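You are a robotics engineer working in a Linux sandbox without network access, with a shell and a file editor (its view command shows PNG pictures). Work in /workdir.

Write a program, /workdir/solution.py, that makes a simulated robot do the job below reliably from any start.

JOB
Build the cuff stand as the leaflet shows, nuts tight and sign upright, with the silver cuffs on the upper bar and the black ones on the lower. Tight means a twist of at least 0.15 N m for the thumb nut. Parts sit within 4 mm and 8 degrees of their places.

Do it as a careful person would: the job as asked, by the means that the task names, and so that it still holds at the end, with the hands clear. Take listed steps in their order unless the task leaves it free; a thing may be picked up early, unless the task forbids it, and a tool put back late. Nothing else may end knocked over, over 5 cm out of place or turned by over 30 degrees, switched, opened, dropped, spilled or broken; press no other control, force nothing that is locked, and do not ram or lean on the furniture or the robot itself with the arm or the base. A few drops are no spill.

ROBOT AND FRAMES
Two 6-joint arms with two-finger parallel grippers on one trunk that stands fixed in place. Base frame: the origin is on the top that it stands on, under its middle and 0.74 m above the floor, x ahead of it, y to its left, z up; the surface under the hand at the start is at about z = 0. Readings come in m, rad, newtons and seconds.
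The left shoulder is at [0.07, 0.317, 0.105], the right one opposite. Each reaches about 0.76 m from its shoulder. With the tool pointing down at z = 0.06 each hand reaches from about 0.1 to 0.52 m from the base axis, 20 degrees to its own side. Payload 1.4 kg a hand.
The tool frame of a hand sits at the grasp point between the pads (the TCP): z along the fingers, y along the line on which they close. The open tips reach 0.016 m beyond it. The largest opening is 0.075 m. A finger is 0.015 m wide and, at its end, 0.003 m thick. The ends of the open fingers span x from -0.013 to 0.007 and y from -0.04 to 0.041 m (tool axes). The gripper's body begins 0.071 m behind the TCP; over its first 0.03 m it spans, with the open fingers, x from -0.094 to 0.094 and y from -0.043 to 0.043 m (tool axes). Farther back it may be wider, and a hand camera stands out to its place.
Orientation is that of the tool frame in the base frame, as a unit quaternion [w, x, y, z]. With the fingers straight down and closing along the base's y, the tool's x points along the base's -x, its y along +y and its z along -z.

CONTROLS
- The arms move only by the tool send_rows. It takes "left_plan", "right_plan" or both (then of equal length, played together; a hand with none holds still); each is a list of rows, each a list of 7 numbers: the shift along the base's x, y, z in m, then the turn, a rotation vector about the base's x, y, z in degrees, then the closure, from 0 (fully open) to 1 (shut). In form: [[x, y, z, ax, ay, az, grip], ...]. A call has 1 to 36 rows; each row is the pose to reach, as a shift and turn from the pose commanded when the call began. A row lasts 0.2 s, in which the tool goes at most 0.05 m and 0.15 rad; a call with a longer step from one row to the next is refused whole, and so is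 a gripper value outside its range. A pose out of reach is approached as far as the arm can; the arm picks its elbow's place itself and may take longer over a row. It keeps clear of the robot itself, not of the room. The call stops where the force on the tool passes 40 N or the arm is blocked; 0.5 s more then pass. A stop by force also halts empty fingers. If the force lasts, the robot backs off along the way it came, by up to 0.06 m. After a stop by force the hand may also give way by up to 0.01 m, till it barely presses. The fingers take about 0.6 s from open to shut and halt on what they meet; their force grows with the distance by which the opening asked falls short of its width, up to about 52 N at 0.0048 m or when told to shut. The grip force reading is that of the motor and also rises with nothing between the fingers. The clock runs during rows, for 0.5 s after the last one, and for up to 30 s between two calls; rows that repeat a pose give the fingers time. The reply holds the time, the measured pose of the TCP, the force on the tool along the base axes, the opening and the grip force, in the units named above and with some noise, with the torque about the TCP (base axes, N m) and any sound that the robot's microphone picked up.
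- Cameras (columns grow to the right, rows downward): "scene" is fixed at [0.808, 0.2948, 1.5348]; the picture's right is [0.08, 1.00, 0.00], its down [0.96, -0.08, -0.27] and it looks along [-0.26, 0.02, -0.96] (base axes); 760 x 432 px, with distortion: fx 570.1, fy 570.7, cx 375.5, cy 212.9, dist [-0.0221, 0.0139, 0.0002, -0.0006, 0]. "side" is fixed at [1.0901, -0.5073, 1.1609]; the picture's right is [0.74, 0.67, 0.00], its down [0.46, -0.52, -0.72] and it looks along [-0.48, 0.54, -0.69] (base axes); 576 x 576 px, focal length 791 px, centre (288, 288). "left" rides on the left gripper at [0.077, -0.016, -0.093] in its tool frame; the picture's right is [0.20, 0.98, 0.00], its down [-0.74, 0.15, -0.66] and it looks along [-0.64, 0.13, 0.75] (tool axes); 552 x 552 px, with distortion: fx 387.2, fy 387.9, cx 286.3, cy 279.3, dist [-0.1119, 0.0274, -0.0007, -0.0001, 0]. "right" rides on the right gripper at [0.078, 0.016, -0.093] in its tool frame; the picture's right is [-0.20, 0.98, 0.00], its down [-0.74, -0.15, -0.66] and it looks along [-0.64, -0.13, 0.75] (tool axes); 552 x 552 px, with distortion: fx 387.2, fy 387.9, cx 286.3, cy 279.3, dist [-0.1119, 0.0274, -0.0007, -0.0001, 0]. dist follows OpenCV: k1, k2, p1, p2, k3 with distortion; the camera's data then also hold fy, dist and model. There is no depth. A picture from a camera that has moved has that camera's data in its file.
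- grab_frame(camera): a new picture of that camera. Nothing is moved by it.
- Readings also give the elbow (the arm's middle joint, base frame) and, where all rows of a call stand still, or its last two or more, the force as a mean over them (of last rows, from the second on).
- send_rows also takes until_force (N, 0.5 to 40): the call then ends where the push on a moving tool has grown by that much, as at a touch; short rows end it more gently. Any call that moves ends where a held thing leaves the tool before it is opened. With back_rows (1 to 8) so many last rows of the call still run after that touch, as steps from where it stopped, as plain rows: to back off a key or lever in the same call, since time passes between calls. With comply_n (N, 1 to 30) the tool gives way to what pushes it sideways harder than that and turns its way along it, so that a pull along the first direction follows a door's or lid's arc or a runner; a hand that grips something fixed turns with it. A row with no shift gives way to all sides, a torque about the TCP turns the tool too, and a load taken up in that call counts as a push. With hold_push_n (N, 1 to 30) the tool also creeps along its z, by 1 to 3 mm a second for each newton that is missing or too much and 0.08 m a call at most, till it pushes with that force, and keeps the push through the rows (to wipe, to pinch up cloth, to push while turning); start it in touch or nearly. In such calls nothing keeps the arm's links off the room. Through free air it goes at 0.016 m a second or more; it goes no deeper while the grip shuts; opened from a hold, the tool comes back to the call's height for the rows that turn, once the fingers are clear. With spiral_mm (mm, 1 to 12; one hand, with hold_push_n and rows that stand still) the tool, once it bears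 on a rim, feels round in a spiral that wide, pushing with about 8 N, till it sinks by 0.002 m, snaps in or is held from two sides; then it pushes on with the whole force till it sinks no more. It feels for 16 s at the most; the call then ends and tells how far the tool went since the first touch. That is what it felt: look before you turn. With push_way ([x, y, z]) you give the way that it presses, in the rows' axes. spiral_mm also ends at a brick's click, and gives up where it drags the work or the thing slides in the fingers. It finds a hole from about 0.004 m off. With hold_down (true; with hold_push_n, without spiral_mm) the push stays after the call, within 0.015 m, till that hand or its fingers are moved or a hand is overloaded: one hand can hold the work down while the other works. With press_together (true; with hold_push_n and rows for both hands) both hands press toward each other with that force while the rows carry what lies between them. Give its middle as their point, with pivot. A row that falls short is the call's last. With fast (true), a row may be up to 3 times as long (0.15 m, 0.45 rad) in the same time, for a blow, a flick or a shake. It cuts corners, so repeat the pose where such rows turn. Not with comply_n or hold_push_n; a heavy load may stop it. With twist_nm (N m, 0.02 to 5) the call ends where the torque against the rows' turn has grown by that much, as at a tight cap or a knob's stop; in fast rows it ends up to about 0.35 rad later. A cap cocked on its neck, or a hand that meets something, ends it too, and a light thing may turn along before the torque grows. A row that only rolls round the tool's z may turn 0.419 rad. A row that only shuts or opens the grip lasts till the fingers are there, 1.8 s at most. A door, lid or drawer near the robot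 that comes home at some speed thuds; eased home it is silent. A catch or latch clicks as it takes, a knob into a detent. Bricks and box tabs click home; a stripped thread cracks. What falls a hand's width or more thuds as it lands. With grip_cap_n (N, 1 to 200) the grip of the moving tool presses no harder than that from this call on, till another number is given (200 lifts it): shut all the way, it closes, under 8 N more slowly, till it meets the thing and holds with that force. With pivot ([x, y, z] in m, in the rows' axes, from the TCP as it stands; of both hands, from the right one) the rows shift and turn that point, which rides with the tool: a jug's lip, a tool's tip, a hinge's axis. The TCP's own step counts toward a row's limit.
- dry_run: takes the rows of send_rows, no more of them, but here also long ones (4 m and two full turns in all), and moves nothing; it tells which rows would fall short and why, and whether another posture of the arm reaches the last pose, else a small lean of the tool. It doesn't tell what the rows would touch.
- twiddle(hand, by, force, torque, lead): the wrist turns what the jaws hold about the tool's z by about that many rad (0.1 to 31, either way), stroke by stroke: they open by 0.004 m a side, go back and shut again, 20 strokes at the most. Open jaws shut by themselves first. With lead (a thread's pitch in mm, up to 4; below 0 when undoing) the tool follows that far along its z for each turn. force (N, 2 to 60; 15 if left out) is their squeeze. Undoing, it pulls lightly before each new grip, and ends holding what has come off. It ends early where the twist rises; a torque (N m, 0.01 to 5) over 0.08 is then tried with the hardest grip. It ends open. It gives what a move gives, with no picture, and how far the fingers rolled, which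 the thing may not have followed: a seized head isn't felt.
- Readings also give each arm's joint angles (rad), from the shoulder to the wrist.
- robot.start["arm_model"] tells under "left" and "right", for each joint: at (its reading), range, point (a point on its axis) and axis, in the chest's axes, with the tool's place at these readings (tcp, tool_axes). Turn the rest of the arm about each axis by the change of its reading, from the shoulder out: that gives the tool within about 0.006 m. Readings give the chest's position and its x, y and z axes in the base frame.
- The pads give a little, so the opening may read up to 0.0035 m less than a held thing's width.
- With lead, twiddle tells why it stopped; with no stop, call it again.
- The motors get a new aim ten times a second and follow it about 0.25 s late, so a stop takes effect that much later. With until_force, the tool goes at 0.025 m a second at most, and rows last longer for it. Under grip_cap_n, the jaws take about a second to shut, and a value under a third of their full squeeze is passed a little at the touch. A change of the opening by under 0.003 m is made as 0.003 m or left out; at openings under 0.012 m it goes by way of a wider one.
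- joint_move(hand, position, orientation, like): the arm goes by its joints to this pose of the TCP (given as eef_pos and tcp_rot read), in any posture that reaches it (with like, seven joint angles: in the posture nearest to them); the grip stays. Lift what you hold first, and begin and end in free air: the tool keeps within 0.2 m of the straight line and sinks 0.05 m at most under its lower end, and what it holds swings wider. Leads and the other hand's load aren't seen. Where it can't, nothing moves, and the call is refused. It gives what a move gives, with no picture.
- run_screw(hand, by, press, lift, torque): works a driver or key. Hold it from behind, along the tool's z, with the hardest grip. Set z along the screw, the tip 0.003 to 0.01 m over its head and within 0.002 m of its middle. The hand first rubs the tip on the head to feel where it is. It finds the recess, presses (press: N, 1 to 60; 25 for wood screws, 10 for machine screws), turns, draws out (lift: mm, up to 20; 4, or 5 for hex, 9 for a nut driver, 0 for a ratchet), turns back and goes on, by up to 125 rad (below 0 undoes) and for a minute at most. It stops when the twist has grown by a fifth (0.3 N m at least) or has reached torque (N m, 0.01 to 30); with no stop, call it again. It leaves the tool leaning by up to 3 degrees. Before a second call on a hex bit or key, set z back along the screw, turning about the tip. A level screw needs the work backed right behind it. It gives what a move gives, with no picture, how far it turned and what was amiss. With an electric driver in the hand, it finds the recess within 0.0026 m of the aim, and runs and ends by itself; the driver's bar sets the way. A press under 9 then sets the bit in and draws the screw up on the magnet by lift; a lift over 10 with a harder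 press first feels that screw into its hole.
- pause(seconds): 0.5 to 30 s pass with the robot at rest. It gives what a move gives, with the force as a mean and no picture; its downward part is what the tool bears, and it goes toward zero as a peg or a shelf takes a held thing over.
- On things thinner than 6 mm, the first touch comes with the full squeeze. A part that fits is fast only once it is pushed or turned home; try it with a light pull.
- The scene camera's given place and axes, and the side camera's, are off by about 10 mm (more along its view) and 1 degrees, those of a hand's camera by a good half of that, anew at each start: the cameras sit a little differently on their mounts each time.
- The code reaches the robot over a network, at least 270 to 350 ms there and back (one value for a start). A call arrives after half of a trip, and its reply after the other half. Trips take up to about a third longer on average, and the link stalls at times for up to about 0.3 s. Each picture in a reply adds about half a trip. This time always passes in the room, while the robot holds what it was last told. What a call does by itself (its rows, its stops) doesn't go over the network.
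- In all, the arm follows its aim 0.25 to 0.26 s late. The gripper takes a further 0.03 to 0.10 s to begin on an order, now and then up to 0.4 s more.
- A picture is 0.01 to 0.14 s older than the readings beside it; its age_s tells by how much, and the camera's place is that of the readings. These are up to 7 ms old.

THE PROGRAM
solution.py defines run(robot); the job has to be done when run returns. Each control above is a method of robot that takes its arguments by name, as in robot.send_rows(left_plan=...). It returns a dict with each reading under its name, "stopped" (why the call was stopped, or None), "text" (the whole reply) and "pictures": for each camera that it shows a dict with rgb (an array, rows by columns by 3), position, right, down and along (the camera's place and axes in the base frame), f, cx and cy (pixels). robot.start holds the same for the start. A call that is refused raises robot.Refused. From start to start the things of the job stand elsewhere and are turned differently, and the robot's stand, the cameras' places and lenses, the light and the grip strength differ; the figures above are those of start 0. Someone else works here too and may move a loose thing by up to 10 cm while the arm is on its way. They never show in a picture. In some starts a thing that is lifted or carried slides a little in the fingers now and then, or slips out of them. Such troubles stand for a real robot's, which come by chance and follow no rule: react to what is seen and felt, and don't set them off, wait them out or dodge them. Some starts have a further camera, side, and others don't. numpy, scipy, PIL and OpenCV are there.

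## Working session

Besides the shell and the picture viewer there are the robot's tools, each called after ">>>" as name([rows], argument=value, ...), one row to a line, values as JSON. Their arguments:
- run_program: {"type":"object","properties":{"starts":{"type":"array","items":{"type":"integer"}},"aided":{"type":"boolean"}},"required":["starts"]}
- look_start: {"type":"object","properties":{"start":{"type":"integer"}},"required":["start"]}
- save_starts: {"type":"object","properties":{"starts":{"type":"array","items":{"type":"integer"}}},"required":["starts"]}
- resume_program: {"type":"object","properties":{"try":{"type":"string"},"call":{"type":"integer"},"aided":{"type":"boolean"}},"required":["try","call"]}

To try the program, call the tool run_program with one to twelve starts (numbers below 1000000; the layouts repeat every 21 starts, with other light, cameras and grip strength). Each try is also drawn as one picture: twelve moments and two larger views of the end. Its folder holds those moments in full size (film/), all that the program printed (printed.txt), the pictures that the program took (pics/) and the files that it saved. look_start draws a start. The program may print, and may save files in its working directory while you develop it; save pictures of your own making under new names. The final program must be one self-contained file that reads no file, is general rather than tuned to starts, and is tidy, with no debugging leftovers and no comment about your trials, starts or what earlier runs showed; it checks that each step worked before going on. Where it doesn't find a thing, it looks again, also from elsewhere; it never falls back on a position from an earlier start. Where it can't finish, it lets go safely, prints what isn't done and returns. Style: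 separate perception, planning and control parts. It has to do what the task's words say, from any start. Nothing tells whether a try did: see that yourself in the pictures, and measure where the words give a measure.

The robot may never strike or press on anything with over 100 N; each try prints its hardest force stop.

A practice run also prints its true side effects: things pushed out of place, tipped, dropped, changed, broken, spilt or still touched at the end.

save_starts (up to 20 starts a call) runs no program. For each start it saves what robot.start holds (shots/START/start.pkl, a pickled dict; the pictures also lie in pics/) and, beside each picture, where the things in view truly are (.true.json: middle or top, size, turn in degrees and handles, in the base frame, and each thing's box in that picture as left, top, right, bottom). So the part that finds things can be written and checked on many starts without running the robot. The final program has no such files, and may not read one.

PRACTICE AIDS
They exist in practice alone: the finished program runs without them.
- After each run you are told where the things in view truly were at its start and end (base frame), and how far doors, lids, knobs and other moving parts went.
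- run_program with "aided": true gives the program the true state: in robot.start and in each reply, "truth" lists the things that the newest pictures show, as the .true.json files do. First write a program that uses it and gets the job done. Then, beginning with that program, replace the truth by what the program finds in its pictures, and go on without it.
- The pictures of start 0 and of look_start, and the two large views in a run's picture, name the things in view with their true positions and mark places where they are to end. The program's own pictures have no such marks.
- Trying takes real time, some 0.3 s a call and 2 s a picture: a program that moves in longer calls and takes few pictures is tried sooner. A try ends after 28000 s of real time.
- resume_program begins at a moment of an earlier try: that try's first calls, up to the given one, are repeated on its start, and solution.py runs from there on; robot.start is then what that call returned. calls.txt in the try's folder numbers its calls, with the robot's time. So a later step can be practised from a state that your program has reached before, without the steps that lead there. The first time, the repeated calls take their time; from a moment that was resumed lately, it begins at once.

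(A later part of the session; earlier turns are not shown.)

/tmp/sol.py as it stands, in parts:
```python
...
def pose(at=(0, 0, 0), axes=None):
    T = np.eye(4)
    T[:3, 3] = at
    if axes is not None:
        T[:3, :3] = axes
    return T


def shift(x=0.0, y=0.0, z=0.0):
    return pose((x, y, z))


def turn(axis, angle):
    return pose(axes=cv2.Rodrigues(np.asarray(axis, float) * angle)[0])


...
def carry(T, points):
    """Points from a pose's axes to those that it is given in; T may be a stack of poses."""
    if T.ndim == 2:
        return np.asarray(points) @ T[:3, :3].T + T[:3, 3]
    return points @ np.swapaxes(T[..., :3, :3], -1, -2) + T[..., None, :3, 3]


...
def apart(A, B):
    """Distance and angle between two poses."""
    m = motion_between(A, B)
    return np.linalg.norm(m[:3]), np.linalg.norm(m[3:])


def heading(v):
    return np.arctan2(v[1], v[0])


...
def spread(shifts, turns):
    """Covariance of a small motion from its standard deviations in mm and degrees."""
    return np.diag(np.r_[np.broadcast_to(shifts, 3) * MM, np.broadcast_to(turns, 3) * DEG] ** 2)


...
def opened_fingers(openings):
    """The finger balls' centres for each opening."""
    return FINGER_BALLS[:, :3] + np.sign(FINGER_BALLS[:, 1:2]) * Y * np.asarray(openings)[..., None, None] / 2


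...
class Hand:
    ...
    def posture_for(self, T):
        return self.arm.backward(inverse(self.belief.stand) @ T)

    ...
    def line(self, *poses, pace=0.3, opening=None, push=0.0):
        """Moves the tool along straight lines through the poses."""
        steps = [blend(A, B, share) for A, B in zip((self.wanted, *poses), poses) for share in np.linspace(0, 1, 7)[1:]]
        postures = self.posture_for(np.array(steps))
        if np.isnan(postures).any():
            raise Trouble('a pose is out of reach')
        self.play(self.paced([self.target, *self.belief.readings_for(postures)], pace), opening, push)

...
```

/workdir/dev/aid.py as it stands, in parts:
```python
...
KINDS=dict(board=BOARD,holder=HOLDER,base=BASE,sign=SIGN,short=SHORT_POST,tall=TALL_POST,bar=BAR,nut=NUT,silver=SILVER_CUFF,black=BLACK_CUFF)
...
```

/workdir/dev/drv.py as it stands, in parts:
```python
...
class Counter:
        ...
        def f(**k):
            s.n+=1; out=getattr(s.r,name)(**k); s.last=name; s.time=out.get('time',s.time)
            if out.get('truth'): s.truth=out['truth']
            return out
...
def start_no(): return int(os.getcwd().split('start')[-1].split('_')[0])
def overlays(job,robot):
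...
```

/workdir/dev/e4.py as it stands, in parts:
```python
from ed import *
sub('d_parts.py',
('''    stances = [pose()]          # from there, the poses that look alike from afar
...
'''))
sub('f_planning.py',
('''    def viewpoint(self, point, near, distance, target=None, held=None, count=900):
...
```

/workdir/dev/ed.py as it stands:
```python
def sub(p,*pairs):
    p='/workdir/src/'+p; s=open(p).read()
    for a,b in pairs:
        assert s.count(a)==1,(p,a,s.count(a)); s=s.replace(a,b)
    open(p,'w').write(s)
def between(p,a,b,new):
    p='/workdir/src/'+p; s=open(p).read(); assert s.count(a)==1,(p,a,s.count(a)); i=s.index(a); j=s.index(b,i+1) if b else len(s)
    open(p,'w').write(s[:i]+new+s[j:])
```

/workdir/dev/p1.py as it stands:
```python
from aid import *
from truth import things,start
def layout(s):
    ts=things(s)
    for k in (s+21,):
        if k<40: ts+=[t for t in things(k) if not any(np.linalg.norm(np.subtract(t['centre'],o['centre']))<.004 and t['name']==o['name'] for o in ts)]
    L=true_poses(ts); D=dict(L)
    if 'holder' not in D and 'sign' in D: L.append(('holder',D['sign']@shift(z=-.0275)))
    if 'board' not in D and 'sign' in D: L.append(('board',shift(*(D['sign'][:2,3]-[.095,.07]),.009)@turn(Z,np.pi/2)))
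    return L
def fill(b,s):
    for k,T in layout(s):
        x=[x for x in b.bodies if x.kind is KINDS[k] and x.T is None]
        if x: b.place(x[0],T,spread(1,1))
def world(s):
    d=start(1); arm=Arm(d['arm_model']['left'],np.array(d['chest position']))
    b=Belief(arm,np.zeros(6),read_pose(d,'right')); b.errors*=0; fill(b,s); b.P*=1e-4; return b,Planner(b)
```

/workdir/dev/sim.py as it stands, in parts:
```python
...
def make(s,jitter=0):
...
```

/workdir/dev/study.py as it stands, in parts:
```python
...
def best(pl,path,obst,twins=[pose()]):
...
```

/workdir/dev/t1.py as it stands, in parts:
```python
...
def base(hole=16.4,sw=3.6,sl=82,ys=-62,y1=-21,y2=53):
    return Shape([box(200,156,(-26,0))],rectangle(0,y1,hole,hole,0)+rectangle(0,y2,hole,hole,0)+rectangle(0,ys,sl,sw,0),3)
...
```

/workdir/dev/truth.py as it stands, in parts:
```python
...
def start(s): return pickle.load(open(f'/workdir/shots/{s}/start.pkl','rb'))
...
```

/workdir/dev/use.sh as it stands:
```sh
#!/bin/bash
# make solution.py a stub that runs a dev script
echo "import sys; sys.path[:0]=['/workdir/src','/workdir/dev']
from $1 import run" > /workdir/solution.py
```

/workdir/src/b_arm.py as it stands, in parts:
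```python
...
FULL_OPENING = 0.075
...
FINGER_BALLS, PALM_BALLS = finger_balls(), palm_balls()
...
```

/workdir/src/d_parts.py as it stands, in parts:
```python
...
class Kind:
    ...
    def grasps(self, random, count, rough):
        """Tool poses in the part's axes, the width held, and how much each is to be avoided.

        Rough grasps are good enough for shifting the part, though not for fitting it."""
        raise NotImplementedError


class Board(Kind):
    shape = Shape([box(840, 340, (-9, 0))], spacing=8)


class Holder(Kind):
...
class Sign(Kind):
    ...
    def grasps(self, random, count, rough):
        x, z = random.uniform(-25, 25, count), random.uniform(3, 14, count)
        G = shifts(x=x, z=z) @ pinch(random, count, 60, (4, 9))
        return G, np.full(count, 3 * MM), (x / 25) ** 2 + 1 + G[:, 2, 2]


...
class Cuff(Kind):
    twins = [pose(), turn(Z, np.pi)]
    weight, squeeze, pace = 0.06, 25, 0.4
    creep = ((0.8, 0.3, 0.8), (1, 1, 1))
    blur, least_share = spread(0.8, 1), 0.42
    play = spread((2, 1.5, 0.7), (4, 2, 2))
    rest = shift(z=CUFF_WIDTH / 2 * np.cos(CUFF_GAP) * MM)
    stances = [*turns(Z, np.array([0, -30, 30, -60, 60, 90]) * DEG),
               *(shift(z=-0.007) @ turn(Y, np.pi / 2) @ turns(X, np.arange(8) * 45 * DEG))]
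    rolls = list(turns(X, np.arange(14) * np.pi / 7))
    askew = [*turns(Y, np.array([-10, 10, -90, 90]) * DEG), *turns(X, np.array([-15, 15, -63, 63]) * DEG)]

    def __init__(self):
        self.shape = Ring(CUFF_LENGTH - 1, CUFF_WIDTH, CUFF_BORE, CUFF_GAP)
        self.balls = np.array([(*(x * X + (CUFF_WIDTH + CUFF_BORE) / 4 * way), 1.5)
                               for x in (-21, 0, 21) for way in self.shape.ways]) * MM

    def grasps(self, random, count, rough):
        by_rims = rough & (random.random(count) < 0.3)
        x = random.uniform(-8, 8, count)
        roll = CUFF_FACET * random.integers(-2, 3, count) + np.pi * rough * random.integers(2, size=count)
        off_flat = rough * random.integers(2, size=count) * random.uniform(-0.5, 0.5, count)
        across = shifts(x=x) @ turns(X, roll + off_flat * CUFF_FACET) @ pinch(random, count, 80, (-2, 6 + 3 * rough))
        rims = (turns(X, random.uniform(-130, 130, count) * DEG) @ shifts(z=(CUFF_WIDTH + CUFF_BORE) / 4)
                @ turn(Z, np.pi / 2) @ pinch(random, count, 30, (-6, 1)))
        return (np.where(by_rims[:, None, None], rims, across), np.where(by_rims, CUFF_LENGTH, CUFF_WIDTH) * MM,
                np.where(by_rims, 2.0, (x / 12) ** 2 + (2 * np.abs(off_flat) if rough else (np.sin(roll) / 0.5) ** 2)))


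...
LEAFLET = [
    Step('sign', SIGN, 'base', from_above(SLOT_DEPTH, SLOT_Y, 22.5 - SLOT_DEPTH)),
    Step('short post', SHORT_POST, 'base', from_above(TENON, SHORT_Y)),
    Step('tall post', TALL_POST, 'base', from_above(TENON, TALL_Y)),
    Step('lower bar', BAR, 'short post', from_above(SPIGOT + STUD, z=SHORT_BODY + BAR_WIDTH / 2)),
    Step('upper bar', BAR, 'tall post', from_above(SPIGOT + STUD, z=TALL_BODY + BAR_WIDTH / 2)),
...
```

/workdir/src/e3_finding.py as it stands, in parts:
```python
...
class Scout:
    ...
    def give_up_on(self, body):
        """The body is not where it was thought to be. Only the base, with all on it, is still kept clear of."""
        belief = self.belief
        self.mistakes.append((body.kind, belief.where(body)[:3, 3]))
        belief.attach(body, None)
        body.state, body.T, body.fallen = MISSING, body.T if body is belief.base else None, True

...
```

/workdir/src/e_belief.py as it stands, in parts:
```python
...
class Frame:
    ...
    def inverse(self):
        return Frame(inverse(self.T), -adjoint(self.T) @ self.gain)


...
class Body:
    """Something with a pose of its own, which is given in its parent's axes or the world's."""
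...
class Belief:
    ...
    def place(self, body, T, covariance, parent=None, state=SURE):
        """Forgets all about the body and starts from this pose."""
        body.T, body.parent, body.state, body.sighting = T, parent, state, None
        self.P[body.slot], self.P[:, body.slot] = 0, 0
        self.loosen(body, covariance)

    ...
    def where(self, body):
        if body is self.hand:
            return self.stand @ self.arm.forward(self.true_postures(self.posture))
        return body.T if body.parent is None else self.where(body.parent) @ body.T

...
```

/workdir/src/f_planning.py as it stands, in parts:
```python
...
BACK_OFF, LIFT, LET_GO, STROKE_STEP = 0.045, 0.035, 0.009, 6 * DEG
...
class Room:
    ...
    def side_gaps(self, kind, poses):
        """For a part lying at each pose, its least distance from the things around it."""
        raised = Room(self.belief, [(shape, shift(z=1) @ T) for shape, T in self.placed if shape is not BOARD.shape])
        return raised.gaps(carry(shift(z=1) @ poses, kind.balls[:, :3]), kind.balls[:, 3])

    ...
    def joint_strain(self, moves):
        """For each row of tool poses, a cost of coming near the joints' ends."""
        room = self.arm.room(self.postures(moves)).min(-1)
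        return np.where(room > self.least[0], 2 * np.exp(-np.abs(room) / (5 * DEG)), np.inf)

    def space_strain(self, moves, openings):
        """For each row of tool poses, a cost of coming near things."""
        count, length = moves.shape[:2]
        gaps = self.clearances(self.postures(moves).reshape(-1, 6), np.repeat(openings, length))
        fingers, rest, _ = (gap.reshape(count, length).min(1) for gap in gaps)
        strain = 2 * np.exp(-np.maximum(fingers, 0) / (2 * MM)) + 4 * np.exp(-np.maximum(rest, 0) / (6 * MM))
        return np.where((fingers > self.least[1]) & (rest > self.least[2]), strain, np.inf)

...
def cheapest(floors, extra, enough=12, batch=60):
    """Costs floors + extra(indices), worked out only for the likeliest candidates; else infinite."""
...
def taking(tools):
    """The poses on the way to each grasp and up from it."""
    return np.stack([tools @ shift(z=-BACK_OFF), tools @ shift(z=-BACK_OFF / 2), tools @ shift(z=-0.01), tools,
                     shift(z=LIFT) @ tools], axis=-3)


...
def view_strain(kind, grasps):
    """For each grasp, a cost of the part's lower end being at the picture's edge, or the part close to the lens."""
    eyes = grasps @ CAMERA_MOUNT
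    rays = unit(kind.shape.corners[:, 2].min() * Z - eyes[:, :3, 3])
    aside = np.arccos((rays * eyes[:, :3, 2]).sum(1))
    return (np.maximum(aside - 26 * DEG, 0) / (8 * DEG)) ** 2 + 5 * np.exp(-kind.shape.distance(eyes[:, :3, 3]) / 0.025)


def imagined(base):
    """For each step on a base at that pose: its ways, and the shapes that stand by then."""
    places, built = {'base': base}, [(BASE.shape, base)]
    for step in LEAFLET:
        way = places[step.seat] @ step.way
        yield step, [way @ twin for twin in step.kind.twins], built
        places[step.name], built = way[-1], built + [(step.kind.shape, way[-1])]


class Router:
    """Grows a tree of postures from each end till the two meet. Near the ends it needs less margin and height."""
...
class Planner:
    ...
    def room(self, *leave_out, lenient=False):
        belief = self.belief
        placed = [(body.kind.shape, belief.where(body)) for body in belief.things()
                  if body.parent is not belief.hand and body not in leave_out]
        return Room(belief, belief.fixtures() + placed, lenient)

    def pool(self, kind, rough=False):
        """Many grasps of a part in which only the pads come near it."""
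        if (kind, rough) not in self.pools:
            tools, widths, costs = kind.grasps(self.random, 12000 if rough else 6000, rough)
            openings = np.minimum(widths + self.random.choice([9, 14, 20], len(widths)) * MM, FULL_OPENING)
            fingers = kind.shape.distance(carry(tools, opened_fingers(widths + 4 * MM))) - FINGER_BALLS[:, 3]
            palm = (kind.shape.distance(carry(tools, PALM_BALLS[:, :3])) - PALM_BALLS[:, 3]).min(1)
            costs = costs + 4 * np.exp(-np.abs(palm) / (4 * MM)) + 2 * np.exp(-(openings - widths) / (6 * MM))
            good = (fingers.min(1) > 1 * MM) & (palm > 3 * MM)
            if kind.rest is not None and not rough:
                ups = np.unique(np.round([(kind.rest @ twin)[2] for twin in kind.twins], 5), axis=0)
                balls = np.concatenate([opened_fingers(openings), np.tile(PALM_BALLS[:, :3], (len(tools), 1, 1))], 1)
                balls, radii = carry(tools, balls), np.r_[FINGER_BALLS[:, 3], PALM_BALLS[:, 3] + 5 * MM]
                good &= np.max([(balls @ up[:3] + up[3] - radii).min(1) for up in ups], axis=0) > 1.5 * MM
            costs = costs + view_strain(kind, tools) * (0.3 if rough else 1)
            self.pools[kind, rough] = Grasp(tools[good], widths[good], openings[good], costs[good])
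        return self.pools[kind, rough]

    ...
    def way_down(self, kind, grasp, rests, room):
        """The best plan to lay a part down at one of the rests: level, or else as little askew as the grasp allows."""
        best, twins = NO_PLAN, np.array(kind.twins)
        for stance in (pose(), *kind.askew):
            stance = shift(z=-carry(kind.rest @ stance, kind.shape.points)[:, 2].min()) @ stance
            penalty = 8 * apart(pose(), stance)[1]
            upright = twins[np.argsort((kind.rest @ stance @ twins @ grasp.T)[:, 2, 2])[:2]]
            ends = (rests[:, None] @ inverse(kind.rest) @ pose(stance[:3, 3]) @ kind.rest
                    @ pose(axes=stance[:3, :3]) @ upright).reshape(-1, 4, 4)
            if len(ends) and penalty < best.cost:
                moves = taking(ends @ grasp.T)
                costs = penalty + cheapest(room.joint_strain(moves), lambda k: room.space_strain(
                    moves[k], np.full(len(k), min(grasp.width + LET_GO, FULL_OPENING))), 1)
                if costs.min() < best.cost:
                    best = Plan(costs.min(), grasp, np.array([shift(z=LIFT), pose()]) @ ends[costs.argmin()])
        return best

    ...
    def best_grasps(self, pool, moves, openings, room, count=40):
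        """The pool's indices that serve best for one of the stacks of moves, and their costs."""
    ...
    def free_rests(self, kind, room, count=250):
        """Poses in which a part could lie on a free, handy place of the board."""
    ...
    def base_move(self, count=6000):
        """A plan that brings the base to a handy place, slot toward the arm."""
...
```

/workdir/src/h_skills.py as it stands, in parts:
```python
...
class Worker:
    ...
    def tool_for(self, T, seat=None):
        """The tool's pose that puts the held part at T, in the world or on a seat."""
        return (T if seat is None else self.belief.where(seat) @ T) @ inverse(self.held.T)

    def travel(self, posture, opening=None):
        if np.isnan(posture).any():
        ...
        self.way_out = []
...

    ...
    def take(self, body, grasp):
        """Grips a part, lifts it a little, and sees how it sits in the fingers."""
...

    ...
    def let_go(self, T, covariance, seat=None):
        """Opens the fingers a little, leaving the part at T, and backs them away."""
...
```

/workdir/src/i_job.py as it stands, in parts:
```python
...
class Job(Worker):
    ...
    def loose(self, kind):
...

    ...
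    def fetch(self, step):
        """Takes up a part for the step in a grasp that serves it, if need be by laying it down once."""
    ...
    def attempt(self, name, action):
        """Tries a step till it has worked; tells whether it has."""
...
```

```bash
cd /workdir/dev; cat > x6.py <<'E'
"""dev only: after the survey, tumbles parts on purpose and fetches them again, to test the recovery"""
from drv import *
C1,C2=SILVER_CUFF,BLACK_CUFF
MODES={3:[(C1,0,turn(Y,90*DEG)),(C2,0,turn(X,89*DEG)),(NUT,0,turn(X,90*DEG))],
       17:[(C2,0,turn(Y,-90*DEG)),(C1,.06,turn(X,-100*DEG)),(C2,.08,turn(X,60*DEG))]}
def tumble(job,kind,h,stance):
    b,pl=job.belief,job.planner; best=(NO_PLAN,None)
    for body in job.loose(kind):
        pool=pl.pool(kind,rough=True); room=pl.room(body); rests=pl.free_rests(kind,room,60)
        idx,costs=pl.best_grasps(pool,taking(body.T@pool.T)[None],pool.opening,room,150)
        up=shift(z=-carry(kind.rest@stance,kind.shape.points)[:,2].min()+h); tw=np.array(kind.twins)
        for k,c in zip(idx,costs):
            ends=np.concatenate([up@rests@stance@t for t in tw[np.argsort((stance@tw@pool.T[k])[:,2,2])[:2]]])
            m=taking(ends@pool.T[k]); cs=cheapest(room.joint_strain(m),lambda i:room.space_strain(m[i],np.full(len(i),min(pool.width[k]+.009,.075))),1)
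            if cs.min()+c<best[0].cost: best=Plan(cs.min()+c,Grasp(*(f[k] for f in pool)),np.array([shift(z=LIFT),pose()])@ends[cs.argmin()]),body
    plan,body=best
    if not body: print('TUMBLE impossible'); return None
    print('TUMBLE',body.name,round(plan.cost,1),plan.grasp.width); job.take(body,plan.grasp)
    job.travel(job.hand.posture_for(job.tool_for(plan.way[0]))); job.hand.line(job.tool_for(plan.way[1]))
    job.let_go(plan.way[1],spread(1,1)); job.hand.line(shift(z=.03)@job.hand.wanted); job.scout.give_up_on(body); job.way_out=[]
    job.travel(np.r_[-.6,Router.RAISED[1:]]); return body
def tell(job,tag,body):
    job.hand.robot.grab_frame(camera='scene'); W=job.belief.where(body) if body.placed else None; key='nut' if body.kind is NUT else body.name[:5]
    print(tag,'truth',[(t['centre'],t['yaw'],t['tilt']) for t in job.hand.robot.truth if key in t['name']],'belief',None if W is None else (np.round(W[:3,3],3),round(heading(W[:3,0])/DEG),round(np.arccos(W[2,2])/DEG)))
def run(raw):
    out=sys.stdout; sys.stdout=open('log.txt','w',buffering=1); robot=Counter(raw); job=Job(robot); overlays(job,robot); b=job.belief
    job.attempt('survey',job.survey); foot=b.arm.foot
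    for name,kind,z in(('upper bar',BAR,.2),('lower bar',BAR,.12),('short post',SHORT_POST,.035)):
        job.fitted[name]=Body('fake',kind,None); job.fitted[name].T=shift(foot[0]+.3,foot[1],z)@turn(Z,-45*DEG)
    for kind,h,stance in MODES[start_no()]:
        try:
            print('==== STEP tumble'); body=tumble(job,kind,h,stance)
            if not body: continue
            tell(job,'TUMBLED',body); step=next(s for s in LEAFLET if s.kind is kind)
            other=[x for x in job.loose(kind) if x is not body][0]; job.fitted['other']=other
            job.attempt('stock',job.take_stock); tell(job,'FOUND',body)
            ok=job.attempt('fetch',lambda:job.fetch(step)); tell(job,'FETCHED %s'%ok,body); del job.fitted['other']
            job.attempt('back',job.put_back); tell(job,'BACK',body)
        except Exception: traceback.print_exc(file=sys.stdout); job.attempt('rec',job.recover)
E
cd ..; bash dev/use.sh x6
```

```text
(no output)
```

>>> run_program(starts=[3,17], aided=true)

```text
start 3: the program ran to its end; ended at 300 s after 98 calls; force stops 0; side effects: none; picture: runs/039_start3/film.png
truly, at the start (base frame, m): stand base middle [0.295, 0.35, 0.022], turned 90.0 degrees; short post middle [0.31, 0.579, 0.019], turned -75.0 degrees; velvet bar middle [0.212, 0.126, 0.032], turned 131.0 degrees; black polish cuff middle [0.457, 0.167, 0.04], turned -151.0 degrees; black polish cuff middle [0.505, 0.332, 0.04], turned -174.0 degrees; tall post middle [0.24, 0.621, 0.019], turned -18.0 degrees; velvet bar middle [0.45, -0.019, 0.032], turned -161.0 degrees; silver cuff middle [0.449, 0.523, 0.04], turned -10.0 degrees; silver cuff middle [0.479, 0.681, 0.04], turned 133.0 degrees; cream sign middle [0.45, 0.42, 0.037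], turned 90.0 degrees; thumb nut middle [0.341, 0.101, 0.015], turned -57.0 degrees; thumb nut middle [0.399, 0.247, 0.015], turned 89.0 degrees; green work board middle [0.355, 0.35, 0.005], turned 90.0 degrees; sign holder middle [0.45, 0.42, 0.016], turned 90.0 degrees; boxed cuff middle [0.235, -0.345, 0.034], turned 180.0 degrees; boxed cuff middle [0.235, -0.44, 0.034], turned 180.0 degrees
truly, at the end (base frame, m): stand base middle [0.295, 0.35, 0.022], turned 90.0 degrees; short post middle [0.31, 0.579, 0.019], turned -74.0 degrees; velvet bar middle [0.212, 0.126, 0.032], turned 131.0 degrees; black polish cuff middle [0.457, 0.167, 0.04], turned -151.0 degrees; black polish cuff middle [0.505, 0.332, 0.04], turned -174.0 degrees; tall post middle [0.24, 0.621, 0.019], turned -13.0 degrees; velvet bar middle [0.45, -0.019, 0.032], turned -161.0 degrees; silver cuff middle [0.449, 0.523, 0.04], turned -10.0 degrees; silver cuff middle [0.408, 0.058, 0.04], turned -72.0 degrees; cream sign middle [0.45, 0.42, 0.037], turned 90.0 degrees; thumb nut middle [0.341, 0.101, 0.015], turned -57.0 degrees; thumb nut middle [0.399, 0.247, 0.015], turned 89.0 degrees; boxed cuff middle [0.235, -0.345, 0.034], turned 180.0 degrees; boxed cuff middle [0.235, -0.44, 0.034], turned 180.0 degrees; green work board middle [0.355, 0.35, 0.005], turned 90.0 degrees; sign holder middle [0.45, 0.42, 0.016], turned 90.0 degrees

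start 17: the program ran to its end; ended at 584 s after 191 calls; force stops 0; side effects: none; picture: runs/039_start17/film.png
truly, at the start (base frame, m): stand base middle [0.307, 0.321, 0.022], turned 92.0 degrees; short post middle [0.315, 0.55, 0.019], turned -67.0 degrees; velvet bar middle [0.292, 0.052, 0.032], turned -88.0 degrees; black polish cuff middle [0.456, 0.076, 0.04], turned 89.0 degrees; black polish cuff middle [0.207, -0.028, 0.04], turned 176.0 degrees; tall post middle [0.244, 0.59, 0.019], turned -9.0 degrees; velvet bar middle [0.376, 0.032, 0.032], turned -85.0 degrees; silver cuff middle [0.372, 0.525, 0.04], turned -159.0 degrees; silver cuff middle [0.451, 0.706, 0.04], turned 142.0 degrees; cream sign middle [0.46, 0.395, 0.037], turned 92.0 degrees; thumb nut middle [0.428, 0.185, 0.015], turned -60.0 degrees; thumb nut middle [0.461, -0.032, 0.015], turned 111.0 degrees; cuff stand leaflet middle [0.036, 0.65, 0.133], turned 91.0 degrees; boxed cuff middle [0.235, -0.345, 0.034], turned 180.0 degrees; boxed cuff middle [0.235, -0.44, 0.034], turned 180.0 degrees; green work board middle [0.367, 0.322, 0.005], turned 92.0 degrees
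truly, at the end (base frame, m): stand base middle [0.307, 0.321, 0.022], turned 92.0 degrees; short post middle [0.315, 0.55, 0.019], turned -68.0 degrees; velvet bar middle [0.292, 0.052, 0.032], turned -88.0 degrees; black polish cuff middle [0.466, 0.033, 0.039], turned 141.0 degrees; black polish cuff middle [0.207, -0.028, 0.04], turned 176.0 degrees; tall post middle [0.244, 0.59, 0.019], turned -10.0 degrees; velvet bar middle [0.372, 0.03, 0.032], turned -88.0 degrees; silver cuff middle [0.403, 0.535, 0.04], turned 18.0 degrees; silver cuff middle [0.451, 0.706, 0.04], turned 142.0 degrees; cream sign middle [0.457, 0.394, 0.036], turned 93.0 degrees; thumb nut middle [0.428, 0.185, 0.015], turned -60.0 degrees; thumb nut middle [0.461, -0.032, 0.015], turned 111.0 degrees; boxed cuff middle [0.235, -0.345, 0.034], turned 180.0 degrees; boxed cuff middle [0.235, -0.44, 0.034], turned 180.0 degrees; green work board middle [0.367, 0.322, 0.005], turned 92.0 degrees; sign holder middle [0.459, 0.394, 0.016], turned 93.0 degrees
```

```bash
cd /workdir; for s in 3 17; do echo == $s; grep -E "^(TUMBLE|FOUND|FETCHED|BACK|direct|detour|stock|fetch|back|rec|[A-Za-z_.]*(Error|Trouble))" runs/039_start$s/log.txt | cut -c1-220; done
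```

```text
== 3
TUMBLE silver cuff 3.2 0.065
TUMBLED truth [([0.449, 0.523, 0.04], -10.0, 0), ([0.247, -0.027, 0.032], 11.0, 90)] belief None
FOUND truth [([0.449, 0.523, 0.04], -10.0, 0), ([0.247, -0.027, 0.032], 11.0, 90)] belief (array([ 0.24, -0.03,  0.03]), -165, 90)
direct inf
detour 5.446183583665907
direct 1.0320473874052392
FETCHED True truth [([0.449, 0.523, 0.04], -10.0, 0), ([0.434, 0.076, 0.071], 47.0, 0)] belief (array([0.43, 0.07, 0.07]), 47, 0)
BACK truth [([0.449, 0.523, 0.04], -10.0, 0), ([0.408, 0.058, 0.04], -72.0, 0)] belief (array([0.41, 0.06, 0.04]), -72, 0)
TUMBLE impossible
TUMBLE impossible
== 17
TUMBLE black cuff 3.1 0.065
TUMBLED truth [([0.46, 0.112, 0.032], -171.0, 90), ([0.207, -0.028, 0.04], 176.0, 0)] belief None
FOUND truth [([0.46, 0.112, 0.032], -171.0, 90), ([0.207, -0.028, 0.04], 176.0, 0)] belief (array([0.46, 0.12, 0.03]), 36, 90)
direct inf
detour 1.8703386023738418
direct 0.499204055598579
FETCHED True truth [([0.482, 0.138, 0.07], 94.0, 0), ([0.207, -0.028, 0.04], 176.0, 0)] belief (array([0.48, 0.14, 0.07]), -85, 0)
BACK truth [([0.47, 0.124, 0.04], 95.0, 0), ([0.207, -0.028, 0.04], 176.0, 0)] belief (array([0.47, 0.13, 0.04]), -85, 0)
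TUMBLE silver cuff 1.0 0.065
TUMBLED truth [([0.481, 0.453, 0.042], 144.0, 66), ([0.451, 0.706, 0.04], 142.0, 0)] belief None
FOUND truth [([0.481, 0.453, 0.042], 144.0, 66), ([0.451, 0.706, 0.04], 142.0, 0)] belief (array([0.48, 0.46, 0.04]), 145, 65)
direct inf
detour inf
detour rescue 2.1748066953562435
direct 0.5786637375087021
FETCHED True truth [([0.392, 0.593, 0.074], 16.0, 0), ([0.451, 0.706, 0.04], 142.0, 0)] belief (array([0.39, 0.6 , 0.07]), 17, 0)
BACK truth [([0.403, 0.535, 0.04], 18.0, 0), ([0.451, 0.706, 0.04], 142.0, 0)] belief (array([0.4 , 0.54, 0.04]), 18, 0)
TUMBLE black cuff 0.5 0.065
TUMBLED truth [([0.466, 0.033, 0.039], 141.0, 167), ([0.207, -0.028, 0.04], 176.0, 0)] belief None
FOUND truth [([0.466, 0.033, 0.039], 141.0, 167), ([0.207, -0.028, 0.04], 176.0, 0)] belief (array([0.47, 0.04, 0.04]), 141, 168)
direct inf
detour inf
detour rescue inf
fetch: there is no way to take the first black cuff
a_geometry.Trouble: there is no way to take the first black cuff
direct inf
detour inf
detour rescue inf
fetch: there is no way to take the first black cuff
a_geometry.Trouble: there is no way to take the first black cuff
direct inf
detour inf
detour rescue inf
fetch: there is no way to take the first black cuff
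a_geometry.Trouble: there is no way to take the first black cuff
direct inf
detour inf
detour rescue inf
fetch: there is no way to take the first black cuff
a_geometry.Trouble: there is no way to take the first black cuff
direct inf
detour inf
detour rescue inf
fetch: there is no way to take the first black cuff
a_geometry.Trouble: there is no way to take the first black cuff
direct inf
detour inf
detour rescue inf
fetch: there is no way to take the first black cuff
a_geometry.Trouble: there is no way to take the first black cuff
FETCHED False truth [([0.466, 0.033, 0.039], 141.0, 167), ([0.207, -0.028, 0.04], 176.0, 0)] belief (array([0.47, 0.04, 0.04]), 141, 168)
BACK truth [([0.466, 0.033, 0.039], 141.0, 167), ([0.207, -0.028, 0.04], 176.0, 0)] belief (array([0.47, 0.04, 0.04]), 141, 168)
```

```bash
cd /workdir/dev; cat > e5.py <<'E'
from ed import *
sub('d_parts.py',
('''        Rough grasps are good enough for shifting the part, though not for fitting it."""
        raise NotImplementedError
''','''        Rough grasps are good enough for shifting the part, though not for fitting it."""
        raise NotImplementedError

    def lyings(self):
        """The poses in which it may be laid down at the origin, level first, and how much each is to be avoided."""
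        poses = [self.rest @ stance for stance in (pose(), *self.askew)]
        return [(shift(z=-carry(T, self.shape.points)[:, 2].min()) @ T, 8 * apart(self.rest, T)[1]) for T in poses]
'''),
('np.array([-15, 15, -63, 63])','np.array([-15, 15, -63, 63, -115, 115, -167, 167])'))
sub('f_planning.py',
('''            if kind.rest is not None and not rough:
                ups = np.unique(np.round([(kind.rest @ twin)[2] for twin in kind.twins], 5), axis=0)
                balls = np.concatenate([opened_fingers(openings), np.tile(PALM_BALLS[:, :3], (len(tools), 1, 1))], 1)
                balls, radii = carry(tools, balls), np.r_[FINGER_BALLS[:, 3], PALM_BALLS[:, 3] + 5 * MM]
                good &= np.max([(balls @ up[:3] + up[3] - radii).min(1) for up in ups], axis=0) > 1.5 * MM
            costs = costs + view_strain(kind, tools) * (0.3 if rough else 1)
''','''            if kind.rest is not None:
                costs = costs + laying_strain(kind, tools, openings, kind.lyings()[:None if rough else 1])
            costs = costs + view_strain(kind, tools) * (0.3 if rough else 1)
            good &= np.isfinite(costs)
'''),
('''def imagined(base):''','''def laying_strain(kind, grasps, openings, lyings):
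    """For each grasp, the cost of the best of the lyings in which the hand comes from above and clears the table."""
    balls = np.concatenate([opened_fingers(openings), np.tile(PALM_BALLS[:, :3], (len(grasps), 1, 1))], axis=1)
    balls, radii = carry(grasps, balls), np.r_[FINGER_BALLS[:, 3], PALM_BALLS[:, 3] + 5 * MM]
    costs = np.full(len(grasps), np.inf)
    for lying, penalty in lyings:
        for up in np.unique(np.round([(lying @ twin)[2] for twin in kind.twins], 5), axis=0):
            clear = ((balls @ up[:3] + up[3] - radii).min(1) > 1.5 * MM) & (grasps[:, :3, 2] @ up[:3] < -0.3)
            costs[clear] = np.minimum(costs[clear], penalty)
    return costs


def imagined(base):'''),
('''        for stance in (pose(), *kind.askew):
            stance = shift(z=-carry(kind.rest @ stance, kind.shape.points)[:, 2].min()) @ stance
            penalty = 8 * apart(pose(), stance)[1]
            upright = twins[np.argsort((kind.rest @ stance @ twins @ grasp.T)[:, 2, 2])[:2]]
            ends = (rests[:, None] @ inverse(kind.rest) @ pose(stance[:3, 3]) @ kind.rest
                    @ pose(axes=stance[:3, :3]) @ upright).reshape(-1, 4, 4)
            if len(ends) and penalty < best.cost:
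''','''        opening = np.array([min(grasp.width + LET_GO, FULL_OPENING)])
        for lying, penalty in kind.lyings():
            upright = twins[np.argsort((lying @ twins @ grasp.T)[:, 2, 2])[:2]]
            ends = (rests[:, None] @ inverse(kind.rest) @ lying @ upright).reshape(-1, 4, 4)
            if len(ends) and penalty < best.cost and (lying @ upright[0] @ grasp.T)[2, 2] < -0.2:
'''),
('''                costs = penalty + cheapest(room.joint_strain(moves), lambda k: room.space_strain(
                    moves[k], np.full(len(k), min(grasp.width + LET_GO, FULL_OPENING))), 1)
''','''                costs = penalty + cheapest(room.joint_strain(moves),
                                           lambda k: room.space_strain(moves[k], opening.repeat(len(k))), 1)
'''))
E
python3 e5.py; cat > t29.py <<'E'
"""offline: parts dropped at random places and stances beside a built stand; can they be fetched?"""
from sim import *
import sim
def scene(s,kind,rnd,stance,onbase=False):
    job=make(s); b=job.belief; pl=job.planner
    for x in b.stock: x.state=SURE
    plan=pl.base_move()
    if not plan.grasp: return None
    b.base.T=plan.way[-1]; target=next(st for st in LEAFLET if st.kind is kind) if rnd.random()<.5 else [st for st in LEAFLET if st.kind is kind][-1]
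    for st in LEAFLET:
        x=job.loose(st.kind)[0]
        if st is target: break
        b.place(x,st.way[-1],spread(.1,.1),job.fitted[st.seat]); job.fitted[st.name]=x
    for o in job.loose(kind)[1:]: job.fitted['o']=o
    return job,x,target
if __name__=='__main__':
  kind=KINDS[sys.argv[1]]; seed=int(sys.argv[2]); rnd=np.random.default_rng(seed)
  ST={'rim':turn(Y,90*DEG),'167':turn(X,167*DEG),'141':turn(X,141*DEG),'115':turn(X,115*DEG),'89':turn(X,89*DEG),'63':turn(X,63*DEG),'0':pose()} if isinstance(kind,Cuff) else {'edge':turn(X,90*DEG),'0':pose()}
  for s in rnd.choice([2,3,4,6,7,8,9,10,11,12,14,16,17,18,19,20],int(sys.argv[3]),replace=False):
    r=scene(s,kind,rnd,None)
    if not r: continue
    job,x,step=r; b=job.belief; line=[]; t0=time.time()
    for name,S in ST.items():
        b.place(x,b.board.T,spread(.1,.1)); job.held=None; b.load=0; job.way_out=[]; job.hand.target=b.posture=Router.RAISED.copy()
        while True:
            L=shift(z=-carry(kind.rest@S,kind.shape.points)[:,2].min())@kind.rest@S
            T=b.board.T@shift(rnd.uniform(-.39,.39),rnd.uniform(-.14,.14))@turn(Z,rnd.uniform(-3.14,3.14))@L
            if job.planner.room(x).side_gaps(kind,T[None])[0]>.004 and .15<np.linalg.norm(T[:2,3]-b.arm.foot[:2])<.5: break
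        x.T=T; gap=job.planner.room(x).side_gaps(kind,T[None])[0]; out=io.StringIO()
        with contextlib.redirect_stdout(out):
            for k in range(2):
                try: job.fetch(step); ok=True; break
                except Trouble as e: ok=False
        n=out.getvalue().count('direct')
        line.append('%s:%s'%(name,n if ok else 'FAIL%d(r%.2f g%.0f)'%(n,np.linalg.norm(T[:2,3]-b.arm.foot[:2]),gap*1000)))
    print(s,*line,'%.0fs'%(time.time()-t0),flush=True)
E
python3 -c "
from aid import *
print(list(KINDS))"; (timeout 500 python3 t29.py silver 1 6 > o1.txt 2>&1 &  timeout 500 python3 t29.py black 2 6 > o2.txt 2>&1; wait); cat o1.txt o2.txt
```

```text
['board', 'holder', 'base', 'sign', 'short', 'tall', 'bar', 'nut', 'silver', 'black']
12 rim:4 167:3 141:5 115:4 89:3 63:2 0:1 55s
9 rim:3 167:3 141:4 115:5 89:FAIL2(r0.29 g15) 63:1 0:1 48s
18 rim:2 167:3 141:4 115:2 89:4 63:2 0:1 41s
8 rim:2 167:3 141:3 115:4 89:3 63:3 0:1 39s
4 rim:2 167:3 141:3 115:3 89:2 63:2 0:1 29s
2 rim:2 167:3 141:3 115:3 89:3 63:2 0:1 38s
9 rim:2 167:3 141:4 115:2 89:3 63:3 0:2 55s
18 rim:2 167:4 141:3 115:2 89:2 63:3 0:2 48s
7 rim:FAIL2(r0.16 g5) 167:4 141:4 115:3 89:5 63:2 0:1 69s
6 rim:2 167:4 141:4 115:3 89:3 63:3 0:2 73s
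12 rim:3 167:3 141:3 115:3 89:3 63:2 0:2 75s
3 rim:5 167:4 141:4 115:5 89:3 63:3 0:2 96s
```

```bash
cd /workdir
cat dev/t15.py | cut -c1-240; cat dev/truth.py | cut -c1-200; grep -n "def layout" -A14 dev/p1.py | cut -c1-200; du -sh shots runs; df -h . | tail -1
```

```text
import os; os.environ['OMP_NUM_THREADS']=os.environ['OPENBLAS_NUM_THREADS']='1'
import sys; sys.path[:0]=['/workdir/src','/workdir/dev']
import e3_finding; from e3_finding import *
from truth import start,things
import time
def read_pose(reply, side='left'): return pose(reply[f'{side}_eef_pos'], Rotation.from_quat(np.roll(reply[f'{side}_tcp_rot'], -1)).as_matrix())
for s in map(int,sys.argv[1:]):
    class R: pass
    r=R(); d=r.start=start(s); t0=time.time(); arm=Arm(d['arm_model']['left'],np.array(d['chest position'])); b=Belief(arm,arm.backward(read_pose(d)),read_pose(d,'right')); F=[]
    e3_finding.note_find=lambda n,f:F.append((n,f)); sc=Scout(r,b); pic=Picture(d['pictures']['scene']); sc.search(pic,b.scene); o='%2d'%s; B=F[0][1].T
    for n,f in F:
        o+=' %s %.0f'%(n[:3],f.score*100)
        if 'holder' in n: o+=str(np.round((inverse(B)@f.T)[:2,3]*1000-[70,-95]).astype(int))+'%.0f'%(heading(f.T[:3,0])/DEG); 
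    v=sc.overview(pic,b.scene,[x for x in b.things() if x is not b.board]); o+=' /%.0f'%(100*v.find(HOLDER,B,[]).score)
    print(o,'%.0fs'%(time.time()-t0),flush=True)
import json,glob,pickle,sys
import numpy as np
def things(s):
    out=[]
    for f in sorted(glob.glob(f'/workdir/shots/{s}/pics/*.true.json')):
        for t in json.load(open(f))['things']:
            if not any(o['name']==t['name'] and o['centre']==t['centre'] for o in out): out.append(t)
    return out
def start(s): return pickle.load(open(f'/workdir/shots/{s}/start.pkl','rb'))
if __name__=='__main__':
    for s in map(int,sys.argv[1:]):
        d=start(s)
        print('==',s,d['left_eef_pos'],d['right_eef_pos'],list(d['pictures']), d['pictures']['scene']['position'])
        for t in sorted(things(s),key=lambda t:t['name']):
            print('  ',t['name'],{k:v for k,v in t.items() if k not in('name','box')})
3:def layout(s):
4-    ts=things(s)
5-    for k in (s+21,):
6-        if k<40: ts+=[t for t in things(k) if not any(np.linalg.norm(np.subtract(t['centre'],o['centre']))<.004 and t['name']==o['name'] for o in ts)]
7-    L=true_poses(ts); D=dict(L)
8-    if 'holder' not in D and 'sign' in D: L.append(('holder',D['sign']@shift(z=-.0275)))
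9-    if 'board' not in D and 'sign' in D: L.append(('board',shift(*(D['sign'][:2,3]-[.095,.07]),.009)@turn(Z,np.pi/2)))
10-    return L
11-def fill(b,s):
12-    for k,T in layout(s):
13-        x=[x for x in b.bodies if x.kind is KINDS[k] and x.T is None]
14-        if x: b.place(x[0],T,spread(1,1))
15-def world(s):
16-    d=start(1); arm=Arm(d['arm_model']['left'],np.array(d['chest position']))
17-    b=Belief(arm,np.zeros(6),read_pose(d,'right')); b.errors*=0; fill(b,s); b.P*=1e-4; return b,Planner(b)
214M	shots
2.8G	runs
/dev/vda        252G  4.5G   77G   6% /
```

>>> save_starts(starts=[52,60,61,62,63,64,65,66,67,68,69,70,71,72,73,74,75,76,77,78])

```text
shots/52: start.pkl, pics/000_scene.true.json, pics/000_right.true.json, pics/000_left.true.json, pics/000_side.true.json
shots/60: start.pkl, pics/000_scene.true.json, pics/000_right.true.json, pics/000_left.true.json, pics/000_side.true.json
shots/61: start.pkl, pics/000_scene.true.json, pics/000_right.true.json, pics/000_left.true.json, pics/000_side.true.json
shots/62: start.pkl, pics/000_scene.true.json, pics/000_right.true.json, pics/000_left.true.json, pics/000_side.true.json
shots/63: start.pkl, pics/000_scene.true.json, pics/000_right.true.json, pics/000_left.true.json, pics/000_side.true.json
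shots/64: start.pkl, pics/000_scene.true.json, pics/000_right.true.json, pics/000_left.true.json, pics/000_side.true.json
shots/65: start.pkl, pics/000_scene.true.json, pics/000_right.true.json, pics/000_left.true.json, pics/000_side.true.json
shots/66: start.pkl, pics/000_scene.true.json, pics/000_right.true.json, pics/000_left.true.json, pics/000_side.true.json
shots/67: start.pkl, pics/000_scene.true.json, pics/000_right.true.json, pics/000_left.true.json, pics/000_side.true.json
shots/68: start.pkl, pics/000_scene.true.json, pics/000_right.true.json, pics/000_left.true.json, pics/000_side.true.json
shots/69: start.pkl, pics/000_scene.true.json, pics/000_right.true.json, pics/000_left.true.json, pics/000_side.true.json
shots/70: start.pkl, pics/000_scene.true.json, pics/000_right.true.json, pics/000_left.true.json, pics/000_side.true.json
shots/71: start.pkl, pics/000_scene.true.json, pics/000_right.true.json, pics/000_left.true.json, pics/000_side.true.json
shots/72: start.pkl, pics/000_scene.true.json, pics/000_right.true.json, pics/000_left.true.json, pics/000_side.true.json
shots/73: start.pkl, pics/000_scene.true.json, pics/000_right.true.json, pics/000_left.true.json, pics/000_side.true.json
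shots/74: start.pkl, pics/000_scene.true.json, pics/000_right.true.json, pics/000_left.true.json, pics/000_side.true.json
shots/75: start.pkl, pics/000_scene.true.json, pics/000_right.true.json, pics/000_left.true.json, pics/000_side.true.json
shots/76: start.pkl, pics/000_scene.true.json, pics/000_right.true.json, pics/000_left.true.json, pics/000_side.true.json
shots/77: start.pkl, pics/000_scene.true.json, pics/000_right.true.json, pics/000_left.true.json, pics/000_side.true.json
shots/78: start.pkl, pics/000_scene.true.json, pics/000_right.true.json, pics/000_left.true.json, pics/000_side.true.json
```

>>> save_starts(starts=[79,80,81,82,83,84,85,86,87,88,89,90,91,92,93,94,95,96,97,98])

```text
shots/79: start.pkl, pics/000_scene.true.json, pics/000_right.true.json, pics/000_left.true.json, pics/000_side.true.json
shots/80: start.pkl, pics/000_scene.true.json, pics/000_right.true.json, pics/000_left.true.json, pics/000_side.true.json
shots/81: start.pkl, pics/000_scene.true.json, pics/000_right.true.json, pics/000_left.true.json, pics/000_side.true.json
shots/82: start.pkl, pics/000_scene.true.json, pics/000_right.true.json, pics/000_left.true.json, pics/000_side.true.json
shots/83: start.pkl, pics/000_scene.true.json, pics/000_right.true.json, pics/000_left.true.json, pics/000_side.true.json
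shots/84: start.pkl, pics/000_scene.true.json, pics/000_right.true.json, pics/000_left.true.json, pics/000_side.true.json
shots/85: start.pkl, pics/000_scene.true.json, pics/000_right.true.json, pics/000_left.true.json, pics/000_side.true.json
shots/86: start.pkl, pics/000_scene.true.json, pics/000_right.true.json, pics/000_left.true.json, pics/000_side.true.json
shots/87: start.pkl, pics/000_scene.true.json, pics/000_right.true.json, pics/000_left.true.json, pics/000_side.true.json
shots/88: start.pkl, pics/000_scene.true.json, pics/000_right.true.json, pics/000_left.true.json, pics/000_side.true.json
shots/89: start.pkl, pics/000_scene.true.json, pics/000_right.true.json, pics/000_left.true.json, pics/000_side.true.json
shots/90: start.pkl, pics/000_scene.true.json, pics/000_right.true.json, pics/000_left.true.json, pics/000_side.true.json
shots/91: start.pkl, pics/000_scene.true.json, pics/000_right.true.json, pics/000_left.true.json, pics/000_side.true.json
shots/92: start.pkl, pics/000_scene.true.json, pics/000_right.true.json, pics/000_left.true.json, pics/000_side.true.json
shots/93: start.pkl, pics/000_scene.true.json, pics/000_right.true.json, pics/000_left.true.json, pics/000_side.true.json
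shots/94: start.pkl, pics/000_scene.true.json, pics/000_right.true.json, pics/000_left.true.json, pics/000_side.true.json
shots/95: start.pkl, pics/000_scene.true.json, pics/000_right.true.json, pics/000_left.true.json, pics/000_side.true.json
shots/96: start.pkl, pics/000_scene.true.json, pics/000_right.true.json, pics/000_left.true.json, pics/000_side.true.json
shots/97: start.pkl, pics/000_scene.true.json, pics/000_right.true.json, pics/000_left.true.json, pics/000_side.true.json
shots/98: start.pkl, pics/000_scene.true.json, pics/000_right.true.json, pics/000_left.true.json, pics/000_side.true.json
```

>>> save_starts(starts=[99,100,101,102,103,104,105,106,107,108,109,110,111,112,113,114,115,116,117,118])

```text
shots/99: start.pkl, pics/000_scene.true.json, pics/000_right.true.json, pics/000_left.true.json, pics/000_side.true.json
shots/100: start.pkl, pics/000_scene.true.json, pics/000_right.true.json, pics/000_left.true.json, pics/000_side.true.json
shots/101: start.pkl, pics/000_scene.true.json, pics/000_right.true.json, pics/000_left.true.json, pics/000_side.true.json
shots/102: start.pkl, pics/000_scene.true.json, pics/000_right.true.json, pics/000_left.true.json, pics/000_side.true.json
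shots/103: start.pkl, pics/000_scene.true.json, pics/000_right.true.json, pics/000_left.true.json, pics/000_side.true.json
shots/104: start.pkl, pics/000_scene.true.json, pics/000_right.true.json, pics/000_left.true.json, pics/000_side.true.json
shots/105: start.pkl, pics/000_scene.true.json, pics/000_right.true.json, pics/000_left.true.json, pics/000_side.true.json
shots/106: start.pkl, pics/000_scene.true.json, pics/000_right.true.json, pics/000_left.true.json, pics/000_side.true.json
shots/107: start.pkl, pics/000_scene.true.json, pics/000_right.true.json, pics/000_left.true.json, pics/000_side.true.json
shots/108: start.pkl, pics/000_scene.true.json, pics/000_right.true.json, pics/000_left.true.json, pics/000_side.true.json
shots/109: start.pkl, pics/000_scene.true.json, pics/000_right.true.json, pics/000_left.true.json, pics/000_side.true.json
shots/110: start.pkl, pics/000_scene.true.json, pics/000_right.true.json, pics/000_left.true.json, pics/000_side.true.json
shots/111: start.pkl, pics/000_scene.true.json, pics/000_right.true.json, pics/000_left.true.json, pics/000_side.true.json
shots/112: start.pkl, pics/000_scene.true.json, pics/000_right.true.json, pics/000_left.true.json, pics/000_side.true.json
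shots/113: start.pkl, pics/000_scene.true.json, pics/000_right.true.json, pics/000_left.true.json, pics/000_side.true.json
shots/114: start.pkl, pics/000_scene.true.json, pics/000_right.true.json, pics/000_left.true.json, pics/000_side.true.json
shots/115: start.pkl, pics/000_scene.true.json, pics/000_right.true.json, pics/000_left.true.json, pics/000_side.true.json
shots/116: start.pkl, pics/000_scene.true.json, pics/000_right.true.json, pics/000_left.true.json, pics/000_side.true.json
shots/117: start.pkl, pics/000_scene.true.json, pics/000_right.true.json, pics/000_left.true.json, pics/000_side.true.json
shots/118: start.pkl, pics/000_scene.true.json, pics/000_right.true.json, pics/000_left.true.json, pics/000_side.true.json
```

```bash
cd /workdir/dev; python3 - <<'E'
from truth import *
import os
P=[]
for s in sorted(map(int,os.listdir('../shots'))):
    p=start(s)['pictures']['scene']; P.append((s,*p['position'],*p['along'],p['f'],p['rgb'].shape[1]))
P=np.array(P); np.set_printoptions(suppress=True,precision=2,linewidth=150)
odd=P[:,6]>-.85; print(len(P)); print(P[odd]); print(P[~odd].min(0)); print(P[~odd].max(0))
E
```

```text
100
[[ 30.    -0.09   0.04   0.62   0.49   0.26  -0.83 338.8  760.  ]
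 [ 52.    -0.08   0.03   0.63   0.56   0.21  -0.8  264.5  760.  ]
 [ 67.    -0.08   0.03   0.63   0.57   0.2   -0.79 278.1  760.  ]]
[  0.     0.09   0.01   1.16  -0.39  -0.18  -1.   385.4  760.  ]
[118.     0.98   0.6    1.57   0.26   0.25  -0.89 570.1  760.  ]
```

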